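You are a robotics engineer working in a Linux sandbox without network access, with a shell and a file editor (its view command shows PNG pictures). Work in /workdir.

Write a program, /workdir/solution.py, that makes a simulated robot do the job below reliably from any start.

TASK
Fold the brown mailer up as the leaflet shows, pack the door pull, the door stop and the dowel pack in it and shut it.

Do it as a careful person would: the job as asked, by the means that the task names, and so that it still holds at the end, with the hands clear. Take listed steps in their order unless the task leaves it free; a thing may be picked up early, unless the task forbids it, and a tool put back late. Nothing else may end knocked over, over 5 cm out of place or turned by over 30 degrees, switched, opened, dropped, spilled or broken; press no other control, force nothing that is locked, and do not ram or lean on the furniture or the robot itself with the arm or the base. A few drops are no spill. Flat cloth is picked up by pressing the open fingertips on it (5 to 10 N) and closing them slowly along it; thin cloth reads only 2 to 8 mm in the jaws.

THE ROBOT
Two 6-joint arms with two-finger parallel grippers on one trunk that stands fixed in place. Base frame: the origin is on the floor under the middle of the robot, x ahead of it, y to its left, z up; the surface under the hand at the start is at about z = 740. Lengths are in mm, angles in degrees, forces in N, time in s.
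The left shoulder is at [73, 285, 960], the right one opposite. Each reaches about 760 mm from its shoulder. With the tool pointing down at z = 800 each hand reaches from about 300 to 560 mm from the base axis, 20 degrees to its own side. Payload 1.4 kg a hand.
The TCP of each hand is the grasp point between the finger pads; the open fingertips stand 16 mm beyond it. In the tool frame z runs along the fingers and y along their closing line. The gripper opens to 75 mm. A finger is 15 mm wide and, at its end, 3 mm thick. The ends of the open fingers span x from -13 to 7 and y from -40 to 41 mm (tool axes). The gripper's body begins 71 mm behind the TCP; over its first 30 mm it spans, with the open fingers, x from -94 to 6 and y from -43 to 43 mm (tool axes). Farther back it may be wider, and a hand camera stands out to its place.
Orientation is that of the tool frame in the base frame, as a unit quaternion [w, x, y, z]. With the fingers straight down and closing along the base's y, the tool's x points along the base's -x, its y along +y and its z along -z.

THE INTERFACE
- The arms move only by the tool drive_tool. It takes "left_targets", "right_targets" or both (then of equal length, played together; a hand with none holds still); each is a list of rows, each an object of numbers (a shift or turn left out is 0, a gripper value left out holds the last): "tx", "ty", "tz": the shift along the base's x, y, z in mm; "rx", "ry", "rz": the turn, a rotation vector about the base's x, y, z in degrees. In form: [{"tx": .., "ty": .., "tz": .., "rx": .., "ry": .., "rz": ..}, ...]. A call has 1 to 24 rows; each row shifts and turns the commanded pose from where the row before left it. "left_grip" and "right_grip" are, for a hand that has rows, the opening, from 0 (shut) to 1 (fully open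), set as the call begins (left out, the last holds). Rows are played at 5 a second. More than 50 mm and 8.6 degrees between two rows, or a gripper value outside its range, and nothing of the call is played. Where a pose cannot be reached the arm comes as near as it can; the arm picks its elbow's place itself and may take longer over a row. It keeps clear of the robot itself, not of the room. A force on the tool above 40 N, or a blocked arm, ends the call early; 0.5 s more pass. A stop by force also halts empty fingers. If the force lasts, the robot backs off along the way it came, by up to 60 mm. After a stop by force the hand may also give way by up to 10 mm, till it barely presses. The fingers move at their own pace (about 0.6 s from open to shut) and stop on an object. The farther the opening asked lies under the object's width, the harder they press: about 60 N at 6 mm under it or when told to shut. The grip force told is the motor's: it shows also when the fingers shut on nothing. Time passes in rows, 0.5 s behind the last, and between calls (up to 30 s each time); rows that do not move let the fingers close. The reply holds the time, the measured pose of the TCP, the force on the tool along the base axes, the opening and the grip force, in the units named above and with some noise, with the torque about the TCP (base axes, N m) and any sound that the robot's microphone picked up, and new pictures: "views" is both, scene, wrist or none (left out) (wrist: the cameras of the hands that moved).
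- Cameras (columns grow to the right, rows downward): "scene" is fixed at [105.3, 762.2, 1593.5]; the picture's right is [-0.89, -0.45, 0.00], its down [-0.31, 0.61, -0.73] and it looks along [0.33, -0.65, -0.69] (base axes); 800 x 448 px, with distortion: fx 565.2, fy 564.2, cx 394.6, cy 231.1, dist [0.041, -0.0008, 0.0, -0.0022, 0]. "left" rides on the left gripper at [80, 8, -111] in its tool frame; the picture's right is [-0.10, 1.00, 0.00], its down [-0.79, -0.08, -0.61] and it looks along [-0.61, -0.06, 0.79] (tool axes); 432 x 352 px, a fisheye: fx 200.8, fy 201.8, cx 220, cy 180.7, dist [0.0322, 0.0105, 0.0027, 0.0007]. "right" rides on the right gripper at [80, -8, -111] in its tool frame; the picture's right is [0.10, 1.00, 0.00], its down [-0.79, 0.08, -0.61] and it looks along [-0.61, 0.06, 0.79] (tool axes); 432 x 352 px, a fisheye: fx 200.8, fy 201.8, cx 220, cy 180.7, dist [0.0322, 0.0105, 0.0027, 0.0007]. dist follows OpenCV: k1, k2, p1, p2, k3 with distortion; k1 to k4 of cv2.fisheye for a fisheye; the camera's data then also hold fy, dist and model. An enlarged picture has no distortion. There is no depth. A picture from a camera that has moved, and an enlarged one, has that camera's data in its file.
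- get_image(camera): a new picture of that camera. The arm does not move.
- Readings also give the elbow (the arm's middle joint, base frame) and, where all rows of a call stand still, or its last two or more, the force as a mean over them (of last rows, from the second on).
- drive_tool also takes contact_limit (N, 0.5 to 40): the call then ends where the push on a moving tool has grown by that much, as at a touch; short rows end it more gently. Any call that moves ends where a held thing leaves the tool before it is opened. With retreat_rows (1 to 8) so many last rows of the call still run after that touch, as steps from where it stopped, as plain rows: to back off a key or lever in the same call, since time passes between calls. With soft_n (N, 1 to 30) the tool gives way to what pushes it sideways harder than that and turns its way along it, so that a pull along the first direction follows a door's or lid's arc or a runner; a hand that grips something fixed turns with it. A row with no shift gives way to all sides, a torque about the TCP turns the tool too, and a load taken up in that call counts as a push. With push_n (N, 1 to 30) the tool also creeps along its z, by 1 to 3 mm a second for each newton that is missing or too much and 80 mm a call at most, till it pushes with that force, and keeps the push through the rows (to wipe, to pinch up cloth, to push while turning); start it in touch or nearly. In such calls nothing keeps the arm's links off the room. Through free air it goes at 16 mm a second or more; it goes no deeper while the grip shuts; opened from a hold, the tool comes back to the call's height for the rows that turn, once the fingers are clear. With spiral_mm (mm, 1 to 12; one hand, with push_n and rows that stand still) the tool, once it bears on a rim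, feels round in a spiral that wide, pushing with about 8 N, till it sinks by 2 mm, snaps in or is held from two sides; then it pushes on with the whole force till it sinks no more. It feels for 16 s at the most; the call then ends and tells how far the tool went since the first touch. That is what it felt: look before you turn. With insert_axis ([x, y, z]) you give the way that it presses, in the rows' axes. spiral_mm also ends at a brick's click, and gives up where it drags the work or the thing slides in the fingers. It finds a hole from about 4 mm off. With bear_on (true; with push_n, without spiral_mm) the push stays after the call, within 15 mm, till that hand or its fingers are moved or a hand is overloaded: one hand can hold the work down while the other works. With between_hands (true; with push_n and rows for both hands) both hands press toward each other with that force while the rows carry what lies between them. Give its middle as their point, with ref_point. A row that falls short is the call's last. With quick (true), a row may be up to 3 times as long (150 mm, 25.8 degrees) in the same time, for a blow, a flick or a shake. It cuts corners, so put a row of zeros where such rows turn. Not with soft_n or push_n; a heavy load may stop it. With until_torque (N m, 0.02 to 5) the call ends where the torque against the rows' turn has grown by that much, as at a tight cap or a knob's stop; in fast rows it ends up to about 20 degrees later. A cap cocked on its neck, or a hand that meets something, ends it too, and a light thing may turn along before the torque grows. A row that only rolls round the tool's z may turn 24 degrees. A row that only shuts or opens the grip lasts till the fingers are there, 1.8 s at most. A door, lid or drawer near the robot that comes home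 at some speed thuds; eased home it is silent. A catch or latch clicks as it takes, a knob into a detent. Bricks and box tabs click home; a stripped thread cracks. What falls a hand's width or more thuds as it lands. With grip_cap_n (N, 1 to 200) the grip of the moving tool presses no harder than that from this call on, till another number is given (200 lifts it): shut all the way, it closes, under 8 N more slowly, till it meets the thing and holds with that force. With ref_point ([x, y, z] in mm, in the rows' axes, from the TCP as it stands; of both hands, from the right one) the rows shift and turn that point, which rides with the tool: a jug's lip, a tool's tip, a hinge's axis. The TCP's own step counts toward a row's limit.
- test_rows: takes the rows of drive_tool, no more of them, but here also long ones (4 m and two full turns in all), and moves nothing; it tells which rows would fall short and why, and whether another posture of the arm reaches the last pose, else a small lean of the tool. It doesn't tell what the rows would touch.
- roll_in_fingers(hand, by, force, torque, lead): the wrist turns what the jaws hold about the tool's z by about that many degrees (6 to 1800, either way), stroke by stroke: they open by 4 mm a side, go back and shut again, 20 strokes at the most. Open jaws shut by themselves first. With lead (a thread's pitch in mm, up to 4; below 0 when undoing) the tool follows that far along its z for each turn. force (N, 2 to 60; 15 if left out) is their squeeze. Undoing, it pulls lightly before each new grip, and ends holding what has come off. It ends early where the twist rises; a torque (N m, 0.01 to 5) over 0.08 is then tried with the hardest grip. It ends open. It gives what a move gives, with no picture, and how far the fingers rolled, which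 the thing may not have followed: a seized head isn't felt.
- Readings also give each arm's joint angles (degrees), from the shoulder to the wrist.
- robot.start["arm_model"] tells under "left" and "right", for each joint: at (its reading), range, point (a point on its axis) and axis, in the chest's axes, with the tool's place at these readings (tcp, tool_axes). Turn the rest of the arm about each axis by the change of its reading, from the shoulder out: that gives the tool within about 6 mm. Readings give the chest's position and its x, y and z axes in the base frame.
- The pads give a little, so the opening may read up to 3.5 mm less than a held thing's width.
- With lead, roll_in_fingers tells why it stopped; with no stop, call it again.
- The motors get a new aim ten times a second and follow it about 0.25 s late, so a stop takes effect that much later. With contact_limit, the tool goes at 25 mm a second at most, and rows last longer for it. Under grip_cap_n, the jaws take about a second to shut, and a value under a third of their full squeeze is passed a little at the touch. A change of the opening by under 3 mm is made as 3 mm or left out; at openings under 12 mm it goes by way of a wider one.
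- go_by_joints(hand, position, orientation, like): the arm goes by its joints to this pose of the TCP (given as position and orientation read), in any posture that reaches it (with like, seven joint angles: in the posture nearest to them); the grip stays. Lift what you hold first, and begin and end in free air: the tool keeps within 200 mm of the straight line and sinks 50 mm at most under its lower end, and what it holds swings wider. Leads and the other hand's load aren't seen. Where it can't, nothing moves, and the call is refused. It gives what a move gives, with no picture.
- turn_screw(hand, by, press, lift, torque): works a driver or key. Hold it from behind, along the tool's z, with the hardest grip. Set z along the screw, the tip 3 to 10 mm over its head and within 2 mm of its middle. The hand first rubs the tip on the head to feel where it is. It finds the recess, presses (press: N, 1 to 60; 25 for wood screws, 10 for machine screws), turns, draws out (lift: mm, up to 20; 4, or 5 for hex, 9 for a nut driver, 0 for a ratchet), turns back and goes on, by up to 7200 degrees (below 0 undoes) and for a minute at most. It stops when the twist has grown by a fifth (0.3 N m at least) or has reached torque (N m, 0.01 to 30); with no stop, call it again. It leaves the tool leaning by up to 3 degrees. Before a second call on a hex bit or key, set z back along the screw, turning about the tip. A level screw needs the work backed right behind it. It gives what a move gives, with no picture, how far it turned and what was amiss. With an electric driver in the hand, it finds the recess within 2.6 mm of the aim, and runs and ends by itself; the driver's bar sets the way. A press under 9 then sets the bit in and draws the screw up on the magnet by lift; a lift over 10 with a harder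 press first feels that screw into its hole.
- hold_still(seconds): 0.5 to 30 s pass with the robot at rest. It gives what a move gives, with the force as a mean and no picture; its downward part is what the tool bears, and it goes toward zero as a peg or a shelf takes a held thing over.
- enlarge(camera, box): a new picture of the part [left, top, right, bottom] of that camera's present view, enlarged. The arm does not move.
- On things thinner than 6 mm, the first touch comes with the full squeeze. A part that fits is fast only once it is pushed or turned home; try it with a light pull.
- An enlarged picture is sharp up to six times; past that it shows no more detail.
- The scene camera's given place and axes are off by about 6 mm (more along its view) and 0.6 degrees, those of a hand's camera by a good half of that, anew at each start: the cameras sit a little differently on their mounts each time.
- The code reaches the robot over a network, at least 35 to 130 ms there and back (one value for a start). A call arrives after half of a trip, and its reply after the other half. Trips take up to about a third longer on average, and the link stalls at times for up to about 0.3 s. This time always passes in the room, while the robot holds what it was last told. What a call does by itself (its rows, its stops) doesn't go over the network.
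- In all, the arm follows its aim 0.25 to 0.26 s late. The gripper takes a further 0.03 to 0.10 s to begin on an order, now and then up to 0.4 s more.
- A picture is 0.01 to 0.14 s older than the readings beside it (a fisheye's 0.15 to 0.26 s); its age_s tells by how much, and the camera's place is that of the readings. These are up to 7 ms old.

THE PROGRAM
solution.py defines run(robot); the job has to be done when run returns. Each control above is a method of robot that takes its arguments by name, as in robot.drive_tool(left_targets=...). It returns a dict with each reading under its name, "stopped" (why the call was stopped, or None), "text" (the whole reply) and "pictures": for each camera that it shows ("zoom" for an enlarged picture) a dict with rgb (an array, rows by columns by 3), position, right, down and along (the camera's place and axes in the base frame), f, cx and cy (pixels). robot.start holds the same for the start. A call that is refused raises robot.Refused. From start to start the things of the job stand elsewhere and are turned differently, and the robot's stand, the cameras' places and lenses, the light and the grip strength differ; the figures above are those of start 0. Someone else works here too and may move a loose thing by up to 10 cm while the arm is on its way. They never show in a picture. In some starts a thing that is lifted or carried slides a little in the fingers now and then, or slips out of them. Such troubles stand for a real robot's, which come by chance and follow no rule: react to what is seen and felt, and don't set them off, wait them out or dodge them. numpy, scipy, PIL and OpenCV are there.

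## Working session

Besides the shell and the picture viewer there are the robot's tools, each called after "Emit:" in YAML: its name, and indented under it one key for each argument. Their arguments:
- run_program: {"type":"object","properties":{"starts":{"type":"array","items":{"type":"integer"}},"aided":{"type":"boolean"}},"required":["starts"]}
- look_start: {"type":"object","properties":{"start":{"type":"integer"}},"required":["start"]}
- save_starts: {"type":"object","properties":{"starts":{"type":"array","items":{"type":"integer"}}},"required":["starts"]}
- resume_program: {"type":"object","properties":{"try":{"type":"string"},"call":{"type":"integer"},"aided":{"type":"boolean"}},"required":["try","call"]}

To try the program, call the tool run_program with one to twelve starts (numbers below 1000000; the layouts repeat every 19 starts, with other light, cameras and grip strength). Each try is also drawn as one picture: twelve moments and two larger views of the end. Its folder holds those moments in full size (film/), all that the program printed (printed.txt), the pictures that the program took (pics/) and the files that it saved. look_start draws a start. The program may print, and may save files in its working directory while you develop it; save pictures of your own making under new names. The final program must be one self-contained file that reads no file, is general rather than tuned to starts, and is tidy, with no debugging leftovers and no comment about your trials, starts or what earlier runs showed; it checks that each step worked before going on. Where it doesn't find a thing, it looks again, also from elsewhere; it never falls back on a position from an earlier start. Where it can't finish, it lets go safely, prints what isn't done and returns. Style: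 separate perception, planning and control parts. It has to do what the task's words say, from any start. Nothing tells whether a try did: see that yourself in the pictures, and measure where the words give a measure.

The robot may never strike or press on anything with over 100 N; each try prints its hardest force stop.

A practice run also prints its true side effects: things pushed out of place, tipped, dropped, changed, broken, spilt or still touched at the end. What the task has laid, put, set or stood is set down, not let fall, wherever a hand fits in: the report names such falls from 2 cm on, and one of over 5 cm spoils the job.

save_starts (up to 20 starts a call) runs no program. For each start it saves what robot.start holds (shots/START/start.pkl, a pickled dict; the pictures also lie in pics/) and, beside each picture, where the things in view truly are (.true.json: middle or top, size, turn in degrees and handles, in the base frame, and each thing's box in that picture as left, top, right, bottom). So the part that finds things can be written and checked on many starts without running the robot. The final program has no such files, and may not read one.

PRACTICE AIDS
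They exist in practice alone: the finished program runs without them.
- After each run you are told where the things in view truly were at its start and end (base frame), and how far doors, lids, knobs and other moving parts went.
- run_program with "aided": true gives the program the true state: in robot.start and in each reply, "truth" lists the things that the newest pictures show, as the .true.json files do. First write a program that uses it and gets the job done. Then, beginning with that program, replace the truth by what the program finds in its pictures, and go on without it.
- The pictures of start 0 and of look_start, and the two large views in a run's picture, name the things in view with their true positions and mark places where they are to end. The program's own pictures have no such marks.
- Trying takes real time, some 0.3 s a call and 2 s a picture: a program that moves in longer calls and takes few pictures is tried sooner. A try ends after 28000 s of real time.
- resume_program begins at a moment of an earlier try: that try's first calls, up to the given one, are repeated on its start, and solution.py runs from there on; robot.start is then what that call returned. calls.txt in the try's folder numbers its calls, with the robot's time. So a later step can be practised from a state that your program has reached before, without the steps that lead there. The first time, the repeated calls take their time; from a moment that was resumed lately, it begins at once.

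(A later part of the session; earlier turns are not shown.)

Emit:
resume_program:
  try: "102_start20"
  call: 439
  aided: true

```text
start 20: the program ran to its end; ended at 1224 s after 97 calls; force stops 0; side effects: none; picture: runs/106_start20/film.png
truly, at the start (base frame, mm): brown mailer middle [341.0, -116.0, 741.0], turned -99.0 degrees; door pull middle [368.0, 265.0, 748.0], turned -38.0 degrees; brown mailer inside top [345.0, -116.0, 743.0], turned -99.0 degrees; door stop middle [454.0, -393.0, 748.0], turned 13.0 degrees; dowel pack middle [397.0, -544.0, 748.0], turned 112.0 degrees; brown mailer left front ear middle [265.0, 32.0, 741.0], turned to -0.0 degrees (shut 90.0, open 0.0); brown mailer right inner wall middle [305.0, -337.0, 741.0], turned to 0.0 degrees (shut 90.0, open 0.0); brown mailer right wall top middle [312.0, -298.0, 741.0], turned to 0.0 degrees (shut 90.0, open 0.0); brown mailer left outer wall middle [365.0, 27.0, 741.0], turned to 0.0 degrees (shut 90.0, open 0.0); brown mailer right outer wall middle [318.0, -259.0, 741.0], turned to -0.0 degrees (shut 90.0, open 0.0); brown mailer left wall top middle [371.0, 67.0, 741.0], turned to 0.0 degrees (shut 90.0, open 0.0); brown mailer front wall middle [243.0, -99.0, 741.0], turned to 0.0 degrees (shut 90.0, open 0.0); brown mailer right front ear middle [222.0, -232.0, 741.0], turned to -0.0 degrees (shut 90.0, open 0.0); brown mailer left inner wall middle [378.0, 105.0, 741.0], turned to 0.0 degrees (shut 90.0, open 0.0); brown mailer right back ear middle [418.0, -264.0, 741.0], turned to 0.0 degrees (shut 90.0, open 0.0); brown mailer left back ear middle [461.0, 0.0, 741.0], turned to 0.0 degrees (shut 90.0, open 0.0)
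truly, at the end (base frame, mm): brown mailer front wall middle [527.0, -213.0, 778.0], turned to 89.3 degrees (shut 90.0, open 0.0); brown mailer tuck flap middle [530.0, -212.0, 777.0], turned to 88.5 degrees (shut 90.0, open 0.0)
truly, parts that move: brown mailer left front ear turns from 90 (shut) to 0 (open) degrees: -0 at the start, -0 to -0 on the way, -0 at the end; brown mailer right inner wall turns from 90 (shut) to 0 (open) degrees: 0 at the start, 0 to 89.3 on the way, 89.3 at the end; brown mailer right wall top turns from 90 (shut) to 0 (open) degrees: 0 at the start, 0 to 90.3 on the way, 90.2 at the end; brown mailer left outer wall turns from 90 (shut) to 0 (open) degrees: 0 at the start, 0 to 89.6 on the way, 89.6 at the end; brown mailer right outer wall turns from 90 (shut) to 0 (open) degrees: -0 at the start, -0 to 89.6 on the way, 89.6 at the end; brown mailer left wall top turns from 90 (shut) to 0 (open) degrees: 0 at the start, 0 to 89.7 on the way, 89.5 at the end; brown mailer front wall turns from 90 (shut) to 0 (open) degrees: 0 at the start, 0 to 90.4 on the way, 89.3 at the end; brown mailer right front ear turns from 90 (shut) to 0 (open) degrees: -0 at the start, -0 to 89.6 on the way, 89.6 at the end
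The mailer is folded, packed and shut.
```

```bash
cd /workdir && cat runs/106_start20/dbg.txt | sed -e 's/back=9[01] front=90//; s/[LR][iot]=[89][0-9] //g' | cut -c1-200
```

```text
[440] resume left off by [ 48.5  -5.6  22.1 -49.6 -39.9 -39.3]
[441] resume right off by [-0.  -0.  -0.2 -0.3 -0.2  0. ]
[441] == 19 shut the lid  t=1041 cpu=0
[444] see lid/132 q 0.93 435 22 -86 d [-1.  -0.9] -0.1 Lw=-5(-1)
[444] spot 592 -171 -64
[449] see lid/200 q 0.91 435 22 -86 d [-0.4 -0.9] -0.3 
[461] see q 0.92 530 16 -85 d [-1.2  0.8] -0.4 lid=41(39) Rw=93(88) Lw=90(89)
[498] see q 0.98 590 -173 -65 d [-0.9  1. ] 0.7 lid=47(45) tuck=53(57) Rw=93(88) Lw=89(88)
[501] ins TRUE 588 -175 -65.0 tilt 0  Lw=88 lid=45 Rw=88 tuck=57
[501]     A [-46.8 -73.5 193.4] B [-47.8 -11.3 208.3] err [ 2.1  2.  -5.3] K [  0.  -27.1 160.6] tip [ -0.  -92.  145.7] L [-46.7  73.1  43.2]
[503] see q 0.98 589 -174 -64 d [0.2 1.4] 0.5 lid=47(45) tuck=53(57) Rw=93(88) Lw=89(88)
[505] ins TRUE 588 -175 -65.0 tilt 0  Lw=88 lid=45 Rw=88 tuck=57
[505]     A [-51.1 -76.7 149.8] B [-51.8 -14.4 164.3] err [ 3.1 -0.7 -3.8] K [  0.  -27.1 160.6] tip [ -0.  -92.  145.7] L [-46.4  73.   43.4]
[507] ins TRUE 589 -175 -64.0 tilt 0  Lw=88 lid=46 Rw=88 tuck=72
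[507]     A [-51.8 -68.6 136.3] B [-51.   -6.1 150.6] err [ 4.2  0.1 -3.7] K [  0.  -28.  159.5] tip [  0.  -86.3 127.4] L [-45.1  71.6  43.7]
[509] ins TRUE 590 -175 -63.0 tilt 0  Lw=88 lid=46 Rw=88 tuck=84
[509]     A [-53.7 -60.5 129. ] B [-51.8   1.9 143.8] err [ 3.6 -3.2 -0.3] K [  0.  -28.  159.3] tip [  0.  -78.1 115.5] L [-44.   70.8  44.4]
[511] ins TRUE 590 -175 -63.0 tilt 0  Lw=88 lid=46 Rw=88 tuck=100
[511]     A [-53.8 -50.5 120.7] B [-51.8  12.1 135.8] err [ 3.3 -3.   0.3] K [ -0.  -27.7 159.5] tip [ -0.  -64.2 103.8] L [-44.1  70.8  44.7]
[513] ins TRUE 589 -175 -64.0 tilt 1  Lw=88 lid=46 Rw=88 tuck=120
[513]     A [-53.6 -33.6 115.9] B [-53.   28.7 132. ] err [1.9 2.6 1.1] K [ -0.  -27.4 159.7] tip [ -0.  -43.   94.9] L [-45.2  71.4  45.4]
[515] ins TRUE 588 -174 -64.0 tilt 0  Lw=88 lid=53 Rw=88 tuck=120
[515]     A [-53.8 -40.5 101.2] B [-53.2  22.1 116.6] err [ 0.9 -0.3 -4. ] K [  0.  -36.9 148.1] tip [  0.  -43.6  81.9] L [-44.7  70.3  45.5]
[517] ins TRUE 588 -174 -64.0 tilt 0  Lw=89 lid=57 Rw=89 tuck=120
[517]     A [-54.6 -42.6  92.7] B [-54.1  19.6 108.3] err [ 0.1 -0.2 -2.2] K [ -0.  -41.4 141.5] tip [ -0.  -44.3  75. ] L [-44.9  70.6  46.1]
[519] ins TRUE 588 -174 -64.0 tilt 0  Lw=89 lid=59 Rw=89 tuck=119
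[519]     A [-56.8 -43.7  87.3] B [-56.2  18.7 103.4] err [-2.1  2.3  2.7] K [  0.  -43.4 138.4] tip [ -0.  -45.4  71.8] L [-43.6  71.4  53.5]
[521] ins TRUE 588 -174 -64.0 tilt 0  Lw=89 lid=60 Rw=89 tuck=120
[521]     A [-56.8 -43.1  83.5] B [-56.2  19.  100.4] err [-2.   5.2  9.6] K [  0.  -45.  135.4] tip [  0.  -43.6  68.8] L [-43.5  71.7  53.8]
[523] ins TRUE 588 -174 -64.0 tilt 0  Lw=89 lid=60 Rw=89 tuck=122
[523]     A [-54.5 -42.8  83.3] B [-53.8  18.7 100.2] err [0.4 5.2 9.4] K [  0.  -45.4 134.8] tip [ -0.  -42.4  68.3] L [-43.1  73.3  51.6]
[525] see lid/38 tuck/42 q 0.97 594 -174 -64 d [-1.2  1.2] -0.1 lid=62(60) tuck=105(106) Rw=93(89) Lw=89(89)
[527] lid press r tip [  2.  -29.2  74.6] err [ 2.   5.9 -1. ] [ 0.8 -0.4  0.4] gap 74.7
[532] see lid/46 tuck/2 q 0.96 594 -176 -65 d [0.2 0.5] -0.9 lid=92(91) tuck=90(88) Rw=93(89) Lw=89(89)
[533]  TRUE 594 -176 -64.0 tilt 0 back=91 front=89 lid=91 Rfe=90 Rw=89 tuck=88
[536] END t=1224
```

```bash
cd /workdir && ls && wc -l f/*.py && cat mk.py && ls runs | tail -20
```

```text
a1.py
a2.py
a3.py
a4.py
a5.py
a6.py
b.sh
base.py
blk.py
build.py
check.py
ck.py
core.py
ctl.py
d.sh
d2.sh
dev.py
devf.py
devx.py
dry.py
dset.py
e1.py
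e10.py
e11.py
e2.py
e3.py
e4.py
e5.py
e6.py
e7.py
e8.py
e9.py
e_self.py
e_self2.py
e_v.py
ed.py
f
f_091
f_099
f_102
f_old1
g.sh
g1.py
g10.py
g11.py
g12.py
g13.py
g14.py
g15.py
g16.py
g17.py
g18.py
g19.py
g2.py
g20.py
g21.py
g22.py
g23.py
g24.py
g25.py
g26.py
g27.py
g28.py
g29.py
g3.py
g30.py
g31.py
g32.py
g33.py
g34.py
g35.py
g36.py
g37.py
g38.py
g4.py
g40.py
g41.py
g42.py
g5.py
g6.py
g7.py
g8.py
g9.py
geo.py
kin.py
lag.py
mk.py
mkset.py
model.py
mont.py
motion.py
motion_new.py
opt.py
opt2.py
ov.py
pics
pv.py
rc.py
runs
s.sh
s17.py
shots
sight.py
solution.py
start0
steps.py
sv.py
t1.py
t2.py
t_b.py
t_e.py
t_h.py
t_n.py
t_p.py
t_pk.py
t_r.py
t_r2.py
t_s.py
t_s2.py
t_s3.py
t_s4.py
t_s5.py
t_s6.py
t_s7.py
t_sl.py
t_sq.py
t_tk.py
t_tq.py
t_v.py
t_v2.py
t_w.py
t_w2.py
t_y.py
tab.py
tape.py
tev.py
tfit.py
tmap.py
tmp
tp.py
tplan.py
tplan2.py
tplan3.py
tsr.py
tv.py
tv2.py
tz.py
v.sh
v1.py
vis.py
wset.py
x1.py
x10.py
x11.py
x12.py
x2.py
x3.py
x4.py
x5.py
x6.py
x7.py
x8.py
x9.py
y1.py
y2.py
y3.py
y4.py
y5.py
y6.py
y7.py
y8.py
y9.py
z1.py
z2.py
   230 f/bench.py
   361 f/control.py
   136 f/geometry.py
   775 f/job.py
   212 f/models.py
   631 f/perception.py
   581 f/planning.py
  2926 total
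"build: python3 mk.py [final] [RUN:STEP] [until=N] [extra.py]"
import sys,re,glob,pickle
args=sys.argv[1:]
out=''
for f in 'geometry models perception control planning bench job'.split():
    t=open(f'f/{f}.py').read()
    t=re.sub(r'^from \w+ import \*\n+','',t,flags=re.M)
    out+=t.rstrip('\n')+'\n\n\n'
out=out.rstrip('\n')+'\n'
if 'final' not in args:
    res=None;until=99;extra=''
    for a in args:
        if ':' in a:
            r,s=a.split(':');d=glob.glob(f'/workdir/runs/{r}*')[0];res=f'{d}/ck_{int(s):02d}.pkl'
            print('resume',d.split('/')[-1],'call',pickle.load(open(res,'rb'))[0])
        elif a.startswith('until='): until=int(a[6:])
        elif a.endswith('.py'): extra+=open(a).read()
    out+=f'RESUME={res!r}\nUNTIL={until}\n'+open('devf.py').read()+extra
open('solution.py','w').write(out)
compile(out,'solution.py','exec')
092_start28
093_start21
094_start32
095_start28
096_start25
097_start21
098_start30
099_start20
099_start22
099_start23
099_start24
099_start27
099_start33
100_start24
101_start20
102_start20
103_start20
104_start20
105_start20
106_start20
```

```bash
cd /workdir && cat f/job.py
```

```text
from bench import *

TRIES = 4


class Job(Bench):
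    """The steps of the job; each looks at how things stand, does what is missing and checks the outcome."""

    def __init__(self, robot):
        super().__init__(robot)
        self.layout = self.holder = self.stop_side = None

    def steps(self):
        """What is to be done, how, and the panels that are worked on."""
        left, right = self.arms
        steps = [('find the mailer', self.calibrate, []), ('look over the table', self.look_round, [])]
        steps += [(f'move the {name} out of the way', partial(self.clear_away, name), []) for name in WARES]
        steps += [('slide the mailer into reach', self.slide_blank, []),
                  ('lift the front wall', partial(self.lift_wall, 'front'), ['front']),
                  ('lift the back wall', partial(self.lift_wall, 'back'), ['back', 'base+back']),
                  ('fold the back wall up', self.fold_back_wall, ['back', 'base+back']),
                  ('fold the front wall up', self.fold_front_wall, ['front'])]
        steps += [(f'fold the {arm.name} {wall} ear in', partial(self.fold_ear, arm, wall), [f'{arm.name} {wall} ear'])
                  for arm in (right, left) for wall in ('back', 'front')]
        for arm in (left, right):
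            panels = [f'{arm.name} {panel}' for panel in ('outer', 'top', 'inner')]
            steps += [(f'roll the {arm.name} side wall over and click it home', partial(self.fold_side, arm), panels)]
        steps += [(f'pack the {name}', partial(self.pack, name), []) for name in WARES]
        return steps + [('shut the lid', self.close_box, ['lid', 'tuck', 'left wing', 'right wing'])]

    def attempt(self, step, panels):
        """Try a step a few times; gives what went wrong in the end, or None."""
        for _ in range(TRIES):
            try:
                return step()
            except Exception as setback:
                trouble = str(setback)
                self.recover(panels)
        return trouble

    def recover(self, panels):
        """Free both hands and forget what was believed about the mailer's looser parts."""
        for arm in self.arms:
            arm.cancel()
        arms = sorted(self.arms, key=lambda arm: arm is self.holder)
        self.holder = None
        for move, arm in product((self.back_away, self.rest), arms):
            try:
                move(arm)
            except Setback:
                arm.cancel()
        if self.box:
            self.expect(shift=25)
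            self.doubt({**dict.fromkeys(self.loose(), 25), **dict.fromkeys(panels, 90)})

    def look_round(self):
        views = self.survey(self.arms)
        self.table = TableMap(views, self.box)
        for name in WARES:
            self.wares.update((name, ware) for ware in self.candidates(views, name)[:1])
        for name in WARES.keys() - self.wares.keys():
            self.locate(name)
        self.layout = Layout(self.table, *self.arms)

    def ground(self):
        """The ground that the work still needs."""
        if self.locked:
            return self.box.cloud()
        path = slide_path(self.box, self.layout.spots['walls'], self.arms, self.table)
        nooks = [box.point(NOOKS + 35 * NOOK_MOUTHS) for box in path[::2] if len(path) > 3]
        return np.vstack([self.layout.ground, *nooks, *(box.cloud()[::3] for box in path[::2])])

    def in_the_way(self, ware):
        return cKDTree(self.ground()[:, :2]).query(ware.cloud()[:, :2])[0].min() < 18

    def clear_away(self, name):
        if name not in self.wares or self.in_the_way(self.wares[name]):
            ware = self.within_reach(name)
            if self.in_the_way(ware):
                self.park(ware)

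    def within_reach(self, name):
        """Find a ware, and draw it nearer with a fingertip if it lies too far off to be gripped well."""
        ware = self.locate(name)
        arm, others = self.nearer(ware), self.obstacles(but=name)
        far = np.linalg.norm(ware.origin - arm.base) > 520 and not ware.packed
        shift = far and Transfer(arm, ware, [(0, ware)], cKDTree(others)).taking > 8 and drawn_in(ware, arm, others)
        if not isinstance(shift, np.ndarray):
            return ware
        self.drag(arm, ware, shift, leaning(heading(ware.origin - arm.base), 40))
        return self.locate(name)

    def drag(self, arm, ware, shift, rot):
        """Draw a ware along with the fingertips on its top."""
        place = ware.summit() + 6 * np.linalg.norm(rot[:2, 2]) * UP
        arm.use()
        arm.open(8 if ware.packed else 15)
        self.travel(arm, place + (90 if ware.packed else 40) * UP, rot)
        self.settle(arm)
        self.press_on(arm, place, 4)
        arm.line(place + shift, force=2.2 * unit(shift) - 4 * UP, speed=60)
        self.go(still=1)
        arm.relax(2)
        arm.shift((90 if ware.packed else 60) * UP)
        self.go()
        self.wares[ware.name] = ware.at(*(ware.origin + shift)[:2], ware.yaw, ware.origin[2])

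    def park(self, ware):
        arm, others = self.nearer(ware), self.obstacles(but=ware.name)
        goals = parked(ware, arm, self.ground(), others, self.table)
        self.transfer(arm, ware, Transfer(arm, ware, goals, cKDTree(others)))

    def pack(self, name):
        self.let_go_of_wall()
        self.inspect(self.right)
        self.bring_back('right side', 50)
        ware = self.within_reach(name)
        if not ware.packed:
            way = self.way_in(ware)
            if way.cost >= 45:
                self.park(ware)
                ware = self.within_reach(name)
                way = self.way_in(ware)
            self.transfer(self.nearer(ware), ware, way)
            ware = self.wares[name] = self.look_inside(name) or self.look_about(name) or way.goal
            require(ware.packed, f'the {name} does not lie in the box')
        shift, arm = off_flaps(ware, self.box), self.nearer(ware)
        if shift.any():
            self.rest(self.other(arm))
            places = ware.summit(), ware.summit() + shift
            self.drag(arm, ware, shift, reaching_in(arm, places, cKDTree(self.box.cloud())))
            self.expect()
        del self.wares[name]
        if name == 'door stop':
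            self.stop_side = np.sign(self.box.local(ware.summit())[0])

    def way_in(self, ware):
        goals = [(0, goal) for goal in packed(ware, self.box, self.stop_side)]
        things = cKDTree(self.obstacles(but=ware.name))
        return Transfer(self.nearer(ware), ware, goals, things, (0, 6, -6, 12, -12, 17, -17, 22, -22))

    def transfer(self, arm, ware, way):
        """Take a ware and set it down; if it cannot be brought to its goal, put it back."""
        require(way.cost < 150, f'the {ware.name} cannot be reached')
        ware = self.take(arm, ware, way)
        try:
            self.set_down(arm, way.goal, way, way.put_lean)
        except Setback:
            self.wares[ware.name] = ware
            arm.cancel()
            if self.holds(arm, ware):
                self.put_back(arm, ware, way)
            raise
        finally:
            arm.cargo = arm.cargo[:0]

    def put_back(self, arm, ware, way):
        """Return a ware to where it lay, or else lower it till it rests on whatever is below."""
        try:
            self.back_away(arm)
            self.set_down(arm, ware, way, way.lean)
        except Setback:
            arm.cancel()
            if self.holds(arm, ware):
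                arm.shift((TABLE + 10 - arm.planned()[0][2]) * UP, speed=30)
                self.go(still=2)

    def take(self, arm, ware, way):
        """Look at a ware once more from right above, grip it and lift it; gives where it lay."""
        gap = opening(ware, way.lean)
        place, rot = ware_grip(ware, way.end, way.tilt, way.lean, gap)
        arm.open(gap)
        self.travel(arm, place + 50 * UP, rot)
        self.go(still=3)
        seen = next(iter(self.candidates([self.shoot(arm)], ware.name, ware)), ware)
        self.wares[ware.name], spin = seen, wrap(seen.yaw - ware.yaw, 180)
        require(np.linalg.norm(seen.origin - ware.origin) < 22 and abs(spin) < 15, f'the {ware.name} has been moved')
        ware = ware.at(seen.x, seen.y, ware.yaw + spin)
        place, rot = ware_grip(ware, way.end, way.tilt, way.lean, gap)
        arm.line(place + 25 * UP, rot, speed=60)
        self.settle(arm)
        arm.line(place, speed=30)
        self.go(still=1)
        arm.open(0)
        self.go(still=8, grip_cap_n=ware.squeeze)
        require(self.holds(arm, ware), f'the fingers missed the {ware.name}')
        held = ware.at(ware.x, ware.y, ware.yaw, TABLE + 35)
        arm.line(place + 15 * UP, speed=40)
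        arm.line(*ware_grip(held, way.end, way.tilt), speed=70)
        self.go(still=2)
        require(self.holds(arm, ware), f'the {ware.name} slipped out of the fingers')
        del self.wares[ware.name]
        points = (held.cloud()[::3] - 8 * UP - arm.chain.pose(arm.wanted)[0]) @ arm.planned()[1]
        arm.cargo = np.c_[points, np.full(len(points), 8)]
        return ware

    @staticmethod
    def holds(arm, ware):
        return abs(arm.gap - ware.width) < 0.25 * ware.width + 4

    def set_down(self, arm, ware, way, lean):
        place, rot = ware_release(ware, way.end, way.tilt, lean)
        back = unit(UP - 0.25 * rot[:, 2] * [1, 1, 0])
        above = place + back * (100 if ware.packed else 35)
        self.travel(arm, above, rot)
        self.settle(arm)
        arm.line(place + 22 * back, speed=70)
        arm.line(place - UP, speed=25)
        arm.line(force=-2 * UP, rows=2)
        self.go(still=1)
        require(self.holds(arm, ware), f'the {ware.name} slipped out of the fingers')
        require(arm.pose()[0][2] < place[2] + 22, f'the {ware.name} does not go down')
        self.wares[ware.name] = ware
        arm.relax(2)
        arm.open(min(JAW, arm.gap + 8))
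        self.go(still=4)
        arm.cargo = arm.cargo[:0]
        arm.line(place + 25 * back, speed=50)
        arm.line(above + 15 * UP, speed=90)
        self.go()

    def slide_blank(self, tolerance=24):
        """Slide the blank to its spot, stroke by stroke, between two fingertips that stand on the table."""
        goal = self.layout.spots['walls']
        for _ in range(8):
            self.rest(self.left)
            box = self.inspect(self.right)
            if box.apart(goal) < tolerance or box.folds['back'] > 45:
                return
            stroke = plan_stroke(slide_path(box, goal, self.arms, self.table), self.arms, self.table)
            if not stroke:
                break
            self.stroke(*stroke)
        require(self.inspect(self.right).apart(goal) < 110, 'the mailer cannot be slid to where it is to be folded')

    def stroke(self, nooks, path):
        def spots(box, off):
            return zip(self.arms, box.point(NOOKS[nooks] + off * NOOK_MOUTHS[nooks]), box.point(NOOKS[nooks[::-1]]))

        for arm, place, _ in list(spots(self.box, 18))[::-1]:
            arm.open(0)
            self.travel(arm, place + 70 * UP, pressing(arm, place))
            self.go(grip_cap_n=FIRM)
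        box = self.glance(self.right)
        for arm, place, _ in spots(box, 18):
            self.press_on(arm, place, 3)
        self.go()
        for arm, place, facing in spots(box, 0):
            arm.line(place, force=3.5 * unit(facing - place) - 3 * UP, speed=25)
        self.go()
        pulls, rests = dict.fromkeys(self.arms, 2), {arm: arm.planned()[0] - arm.pose()[0] for arm in self.arms}
        for i, (before, after) in enumerate(zip(path, path[1:])):
            ways = {}
            for (arm, place, facing), (_, last, _) in zip(spots(after, 0), spots(before, 0)):
                ways[arm] = unit(place - last)
                pull = pulls[arm] + 2 * max(0, ways[arm] @ arm.planned()[1][:, 2])
                arm.row(place, pressing(arm, place), pull * ways[arm] + 2 * unit(facing - place) - 3 * UP)
            self.box = after
            self.expect(shift=30)
            if i % 3 == 2:
                self.go()
                for arm, way in ways.items():
                    lag = (arm.planned()[0] - arm.pose()[0] - rests[arm]) @ way
                    pulls[arm] = np.clip(pulls[arm] + np.clip(0.1 * lag, -3, 2.5), 0, 12)
        self.go(still=2)
        for arm, place, _ in spots(self.box, 5):
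            arm.line(place, force=NO_FORCE, rows=3)
            arm.shift(90 * UP)
        self.go()

    def lift_wall(self, wall):
        """Crease a flat wall so that it stands a little open, and a finger gets under it."""
        arm, least = self.right, {'front': 17, 'back': 11}[wall]
        self.slide_blank(50)
        box = self.inspect(arm, wall)
        if box.folds[wall] >= least:
            return
        pinch = wall_pinch(box, wall, self.table)
        arm.use()
        arm.open(JAW)
        self.travel(arm, pinch.pose(box, -9)[0] + 70 * UP, pinch.tool(box, -9))
        box = self.glance(arm)
        edge, out = box.point((*pinch.edge, 0)), box.rot @ pinch.outward
        arm.use(out, JAW)
        arm.line(edge + pinch.slack * out + 10 * UP, pinch.tool(box, -9), speed=70)
        self.settle(arm)
        arm.line(edge + pinch.slack * out - UP, speed=20)
        arm.line(force=-3 * UP, rows=2)
        self.go(still=1)
        arm.line(edge - 3 * out - UP, force=-3 * UP - 3 * out, speed=15)
        self.go(still=1)
        crease = edge + out * ((arm.pose()[0] - edge) @ out - JAW) + UP
        arm.use(-out, JAW)
        arm.line(crease, pinch.tool(box, -5), NO_FORCE, rows=3)
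        arm.press(-21 * UP)
        self.go(still=1)
        arm.open(pinch.shut)
        self.go(still=5, grip_cap_n=14)
        arm.use(-out)
        arm.line(crease, pinch.tool(box, Pinch.TILT), spin=20)
        self.go(still=15)
        arm.open(JAW)
        self.go(still=2)
        arm.relax()
        arm.line(crease + 30 * UP)
        arm.line(crease + 110 * UP, pinch.tool(box, 10), spin=45)
        self.go()
        if wall == 'front':
            self.expect({'front': 25}, 27, 25)
        else:
            self.expect({'base': 0, 'back': 0}, 0, 25)
            self.doubt({'back': 35, 'base+back': 35, 'right back ear': 15})
        require(self.inspect(arm, wall).folds[wall] >= least, f'the {wall} wall did not stay lifted')

    def sweep(self, arm, push, box, start, end, like=None):
        """Queue a push that turns a panel, or the way back from it; a hand that holds the front wall answers it."""
        for angle in np.linspace(start, end, 1 + int(abs(end - start) / (5 if end > start else 8)))[1:]:
            place, rot, force = push.at(box, angle, like and max(like, angle))
            arm.line(place, rot, force * (1 if end > start else 0.3))
            while self.holder and len(self.holder.queue) < len(arm.queue):
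                self.holder.brace(-arm.force, place)

    def hold_base(self, arm, wall, force):
        """Land a fingertip on the base and hold it down; a base that is tipped up is pressed flat."""
        arm.use()
< truncated lines 326-411 >
...ire(self.inspect(left, 'front').folds['front'] >= 70, 'the front wall did not stay up')

    def hold_wall(self, arm, spot):
        """Have an arm grip the front wall, take the mailer to a spot by it and hold it down there."""
        if self.holder is not arm:
            self.let_go_of_wall()
            self.rest(self.other(arm))
            box = self.inspect(arm)
            if sum(hand_shortfalls(box, [(arm, *wall_grip(box, arm), 40)], self.table)) > 12:
                self.bring_back(spot, 10)
            self.grip_wall(arm)
        self.carry_to(spot)
        arm.line(force=-9 * UP, rows=3)
        arm.brace()
        self.go()

    def bring_back(self, spot, tolerance):
        """If the mailer is off a spot, take it there by whatever grip on the front wall is within reach."""
        goal = self.layout.spots[spot].folded(self.box.folds)
        if self.box.apart(goal) > tolerance:
            self.grip_wall(*fetching_grip(self.box, goal, self.arms, self.table))
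            self.carry_to(spot)
            self.let_go_of_wall()
            self.rest(*self.arms)
            self.inspect(self.right)

    def grip_wall(self, arm, way=None):
        self.rest(self.other(arm))
        self.approach(arm, *wall_grip(self.inspect(arm), arm, way), 40)
        arm.line(*wall_grip(self.glance(arm), arm, way), speed=60)
        self.go(still=1)
        self.holder = arm
        self.nip([arm], FIRM)

    def carry_to(self, spot):
        goal = self.layout.spots[spot].folded({**self.box.folds, 'front': 90 if self.locked else 86})
        self.holder.relax(2)
        self.lead({self.holder: 'front'}, goal, 4 + int(self.box.apart(goal) / 8))
        self.settle(self.holder)

    def let_go_of_wall(self):
        if self.holder:
            arm, self.holder = self.holder, None
            self.release(arm, 40, 60)
            self.go()
            self.expect()

    def fold_ear(self, arm, wall):
        push = ear_push(arm, wall)
        self.hold_wall(self.other(arm), f'{arm.name} back ear' if wall == 'back' else f'{arm.name} side')
        box = self.inspect(arm, push.panel)
        if box.folds[push.panel] >= 68:
            return
        start = box.folds[push.panel] - 14
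        self.approach(arm, *push.at(box, start)[:2], 0, 35)
        self.go(grip_cap_n=FIRM)
        arm.line(*push.at(box, start)[:2], speed=60)
        self.settle(arm, 4)
        self.sweep(arm, push, box, start, 142)
        self.go(still=1)
        self.wait(6)
        self.sweep(arm, push, box, 142, 70, like=90)
        arm.shift(Half(box, arm.side).way(50, 0, 60), force=NO_FORCE)
        self.holder.brace()
        self.go()
        self.expect({push.panel: 84}, 25)
        if not self.locked:
            self.doubt({'back': 20})
        require(self.inspect(arm, push.panel).folds[push.panel] >= 68, 'the ear did not stay in')

    def right_back_wall(self, arm):
        """Set the back wall upright by pressing its ear down, or the side wall would jam on that ear."""
        box, ear = self.box, f'{arm.name} back ear'
        self.approach(arm, *back_ear_grip(box, arm), 28, 50)
        arm.line(*back_ear_grip(box, arm), speed=60)
        self.go(still=1)
        self.nip([arm], 10)
        for part in np.linspace(0, 1, 8)[1:]:
            state = box.toward(box.folded({'back': 89}), part)
            state = state.folded({ear: np.interp(part, [0, 0.5], [box.folds[ear], 88])})
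            arm.line(*back_ear_grip(state, arm), min(1, 2 * part) * (box.rot @ -V - 5 * UP))
        self.go(still=2)
        arm.stiffen()
        arm.line(rows=2)
        self.go(still=2)
        self.release(arm, 28, 60)
        self.go()
        self.expect({'back': 87, ear: 87}, 12)

    def rolled(self, arm):
        folds = self.inspect(arm, f'{arm.name} outer').folds
        return folds[f'{arm.name} outer'] > 70 and folds[f'{arm.name} inner'] > 60

    def fold_side(self, arm):
        if self.holder or not self.rolled(arm):
            self.roll_side(arm)
        else:
            self.rub_side(arm)
        require(self.rolled(arm), 'the side wall did not stay over')
        self.click_side(arm)

    def roll_side(self, arm):
        """Lift the side flap with a fingertip, roll it over the ears and squeeze the double wall."""
        holder, self.clicks = self.other(arm), 0
        self.hold_wall(holder, f'{arm.name} side')
        box = self.inspect(arm, f'{arm.name} back ear')
        if not self.locked:
            self.right_back_wall(arm)
        half, level = Half(box, arm.side), holder.planned()
        arm.use()
        arm.open(0)
        self.travel(arm, half.at(290, ROLL_V, 25), roll_tool(half, 30))
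        self.go(grip_cap_n=FIRM)
        tip, edge = turn(box.rot @ V, 5 * arm.side), half.at(-108, 0, 0)
        holder.line(edge + tip @ (level[0] - edge), tip @ level[1], 2 * UP, rows=5)
        arm.line(half.at(280, ROLL_V, 8), speed=40)
        self.go(still=2)
        arm.line(half.at(238, ROLL_V, 7), speed=50)
        self.go()
        holder.line(*level, NO_FORCE, rows=5)
        holder.line(force=-9 * UP, rows=2)
        holder.brace()
        opened = 0
        for u, z, dip, gap, outward, upward in ROLL_PATH:
            if gap != opened:
                self.go()
                arm.open(gap)
                self.go(still=3)
                arm.use(half.way(-1, 0, 1), gap)
                opened = gap
            arm.line(half.at(u, ROLL_V, z), roll_tool(half, dip), half.way(outward, 0, upward), speed=50, spin=25)
        self.go(still=2)
        arm.use(half.way(-1, 0, 0), 24)
        arm.open(0)
        arm.line(half.at(100, ROLL_V, 17), force=-2 * UP, rows=4)
        self.go(still=7, grip_cap_n=20)
        arm.line(force=-10 * UP, rows=3)
        self.go(still=3)
        arm.open(0)
        self.go(still=5, grip_cap_n=4)
        arm.relax()
        arm.open(44)
        self.go(still=3)
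        arm.use()
        arm.line(half.at(105, ROLL_V - 15, 105), roll_tool(half, 85), speed=80)
        self.go()
        self.expect({f'{arm.name} {panel}': angle for panel, angle in
                     (('outer', 90), ('top', 78), ('inner', 100), ('front ear', 90), ('back ear', 90))}, 8)
        self.expect({'front': 89, 'back': 89}, 5)
        self.let_go_of_wall()
        self.rest(holder)

    def rub_side(self, arm):
        """Stand astride the double wall and rub down its faces, which takes the tabs to their slots."""
        half = Half(self.box, arm.side)
        place, rot = half.at(101, ROLL_V, 30), roll_tool(half, 97)
        self.approach(arm, place, rot, 44, 75)
        arm.line(place, speed=60)
        self.go(still=1)
        arm.open(0)
        self.go(still=7, grip_cap_n=10)
        arm.shift(back=-12, force=22 * rot[:, 2], speed=10)
        self.go(still=3)
        self.release(arm, 44, 90)
        self.go()
        self.expect()

    def click_side(self, arm):
        """Press on the top of the double wall till its two tabs have clicked into their slots."""
        for v in (-5, -35, 25):
            half = Half(self.inspect(arm, f'{arm.name} outer'), arm.side)
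            arm.use()
            arm.open(0)
            self.travel(arm, *top_press(half, v, 95))
            self.settle(arm)
            arm.line(top_press(half, v, 76)[0], speed=20)
            arm.line(force=-17 * UP, rows=5)
            self.go(still=3)
            arm.relax()
            arm.line(top_press(half, v - 10, 130)[0])
            self.go()
            if self.clicks >= 2:
                break
        require(self.clicks, 'the tabs did not click')
        folds = {name: angle for name, angle in OPEN_BOX.items() if name.startswith((arm.name, 'front', 'back'))}
        self.expect(folds)
        self.locked |= folds.keys()

    def close_box(self):
        self.expect()
        box = self.inspect_lid()
        if wings_outside(box):
            self.bring_back('right side', 30)
            self.fold_wings()
        if box.folds['tuck'] < 25:
            self.carry_by_tuck()
        if not tuck_inside(self.box):
            if not ready_to_insert(self.box, self.layout.spots['tuck']):
                self.crease_tuck()
            self.insert_tuck()
        self.press_lid()

    def inspect_lid(self):
        """Look at the box from its side, since from the front an open lid has much the outline of a shut one."""
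        if not self.views:
            self.rest(self.right)
        return self.inspect(self.left, 'lid', facing=self.box.yaw)

    def leave_wing(self, arm):
        self.release(arm, 22, 0)
        arm.shift(5 * UP, 27, speed=80)
        arm.shift(Half(self.box, arm.side).way(70, 0, 30), 30,
                  rot=turn(self.box.rot @ U, -12) @ arm.planned()[1], speed=80)
        self.go()

    def fold_wings(self):
        """Fold both wings and lower the lid till they are inside; the left hand keeps hold of its wing."""
        left, right = self.arms
        box, wings = self.box, {arm: f'{arm.name} wing' for arm in self.arms}
        for arm in (right, left):
            self.approach(arm, *wing_grip(box, arm), 32)
            self.go()
        box = self.glance(left)
        for arm in self.arms:
            arm.line(*wing_grip(box, arm), speed=60)
        self.go(still=1)
        self.nip(self.arms, 20)
        self.lead(wings, box.folded(wings_at(96, box.folds['lid'])), 16, ease=False)
        self.go(still=2)
        self.lead(wings, box.folded(wings_at(96, 39)), 10, ease=False)
        self.go(still=2)
        for arm in self.arms:
            arm.shift(4 * UP, rows=3)
        self.lead(wings, self.layout.spots['handover'].folded({**box.folds, **wings_at(90, 40)}), 16)
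        for arm in self.arms:
            arm.shift(-4 * UP, force=-2.5 * UP, rows=3)
        self.go(still=3)
        left.brace()
        self.go()
        self.leave_wing(right)
        self.doubt({'lid': 10})

    def carry_by_tuck(self):
        """Take the lid by the end of its tuck, and turn the box so that the left hand can get at the tuck's side."""
        left, right = self.arms
        self.approach(right, *tuck_end_grip(self.box), 34, 45)
        box = self.glance(right)
        right.line(*tuck_end_grip(box), speed=60)
        self.go(still=1)
        self.nip([right], 20)
        if left.gripping:
            self.leave_wing(left)
        self.lead({right: 'tuck'}, box.folded({'lid': 62, 'tuck': 0}), 8)
        self.go(still=3)
        self.lead({right: 'tuck'}, self.layout.spots['tuck'].folded({**box.folds, 'lid': 79, 'tuck': 0}), 20)
        self.go(still=3)

    def crease_tuck(self):
        """Fold the tuck by its side against a fingertip on the lid, so that it stays half folded."""
        left, right = self.arms
        box = self.box
        self.approach(left, *tuck_side_grip(box), 30, 45)
        if right.gripping:
            place = riding(tuck_side_grip(box), right.planned()[::-1], right.pose()[::-1])[0]
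        else:
            box = self.glance(left)
            place = tuck_side_grip(box)[0]
        left.line(place - 45 * left.planned()[1][:, 2])
        self.settle(left)
        left.line(place, speed=50)
        self.go(still=2)
        self.nip([left], FIRM)
        if right.gripping:
            self.release(right, 22, 36)
            self.go()
        left.line(*tuck_side_grip(box), rows=2)
        spot = self.layout.spots['tuck'].folded(box.folds)
        if box.apart(spot) > 12:
            self.lead({left: 'tuck'}, spot, 4 + int(box.apart(spot) / 6))
            self.go(still=2)
            box = spot
        place, rot, into = lid_touch(box, -15, 36, 2)
        self.approach(right, place, rot, 0, 40)
        right.line(place + 8 * UP, speed=60)
        right.line(place, speed=20)
        right.line(force=3 * into, rows=3)
        self.go(still=1)
        for i, (lid, tuck, pull, hold) in enumerate(through(crease_path(box), 9), 1):
            state = box.folded({'lid': lid, 'tuck': tuck})
            place, rot, into = lid_touch(state, -15, 36, 2)
            right.line(place, rot, hold * into)
            left.line(*tuck_side_grip(state), -pull * into, spin=60)
            if i % 3 == 0:
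                self.go(still=1)
                left.stiffen()
        self.wait(6)
        eased_off = {'lid': 43, 'tuck': 62}
        left.relax()
        left.line(*tuck_side_grip(box.folded(eased_off)), spin=40)
        right.relax()
        right.shift(back=60, speed=80)
        self.go()
        self.release(left, 12, 50)
        self.go()
        self.expect(eased_off, 15)

    def insert_tuck(self):
        """With the left hand as a stop behind the box, push the tuck round till it clears the front wall, and down."""
        left, right = self.arms
        self.approach(right, *tuck_push(self.box, 52)[:2], STRADDLE, 45)
        box = self.glance(right)
        self.approach(left, *back_stop(box, 18), 0, 0)
        left.line(*back_stop(box, -2), speed=30)
        self.go(still=1)
        self.expect(shift=6)
        box = self.glance(right)
        right.line(*tuck_push(box, 52)[:2], speed=60)
        self.go()
        for i, (lid, tuck, depth, push, weight) in enumerate(through(insert_path(box), 6), 1):
            place, rot, way = tuck_push(box.folded({'lid': lid, 'tuck': tuck}), depth)
            right.row(place, rot, push * way - weight * UP)
            left.line(force=box.rot @ (0, -push, 0))
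            if i % 3 == 0:
                self.go(still=1)
                for arm in self.arms:
                    arm.stiffen()
        for arm in self.arms:
            arm.relax()
        self.go()
        right.open(JAW)
        right.shift(box.rot @ (0, -6, 3), rows=2)
        right.shift(back=85, speed=80)
        left.line(*back_stop(box, 15), speed=60)
        left.shift(back=90)
        self.expect({'lid': 68, 'tuck': 98}, 25)
        self.glance(right)

    def press_lid(self):
        right, box = self.right, self.inspect_lid()
        require(tuck_inside(box), 'the tuck did not go in')
        start = min(box.folds['lid'] - 6, 70)
        self.travel(right, *lid_touch(box.folded({'lid': start}), 0, 100, 20)[:2])
        for lid in np.linspace(start, 91, 7):
            right.line(lid_touch(box.folded({'lid': lid}), 0, 100, 1.5)[0], force=-3 * UP, speed=40)
        right.line(force=-9 * UP, rows=3)
        self.go(still=3)
        short = right.pose()[0][2] - right.planned()[0][2]
        right.relax()
        right.shift(70 * UP, speed=60)
        self.go()
        self.expect({'lid': 90, 'tuck': 90}, 30)
        require(short < 6, 'the lid does not go down')
        require(self.inspect_lid().folds['lid'] > 83, 'the lid did not stay shut')


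def run(robot):
    job = Job(robot)
    steps = job.steps()
    for i, (what, step, panels) in enumerate(steps):
        trouble = job.attempt(step, panels)
        if trouble:
            print(f'Stopped, because {trouble}. Not done: ' + '; '.join(what for what, _, _ in steps[i:]) + '.')
            return
    job.recover([])
    print('The mailer is folded, packed and shut.')
```

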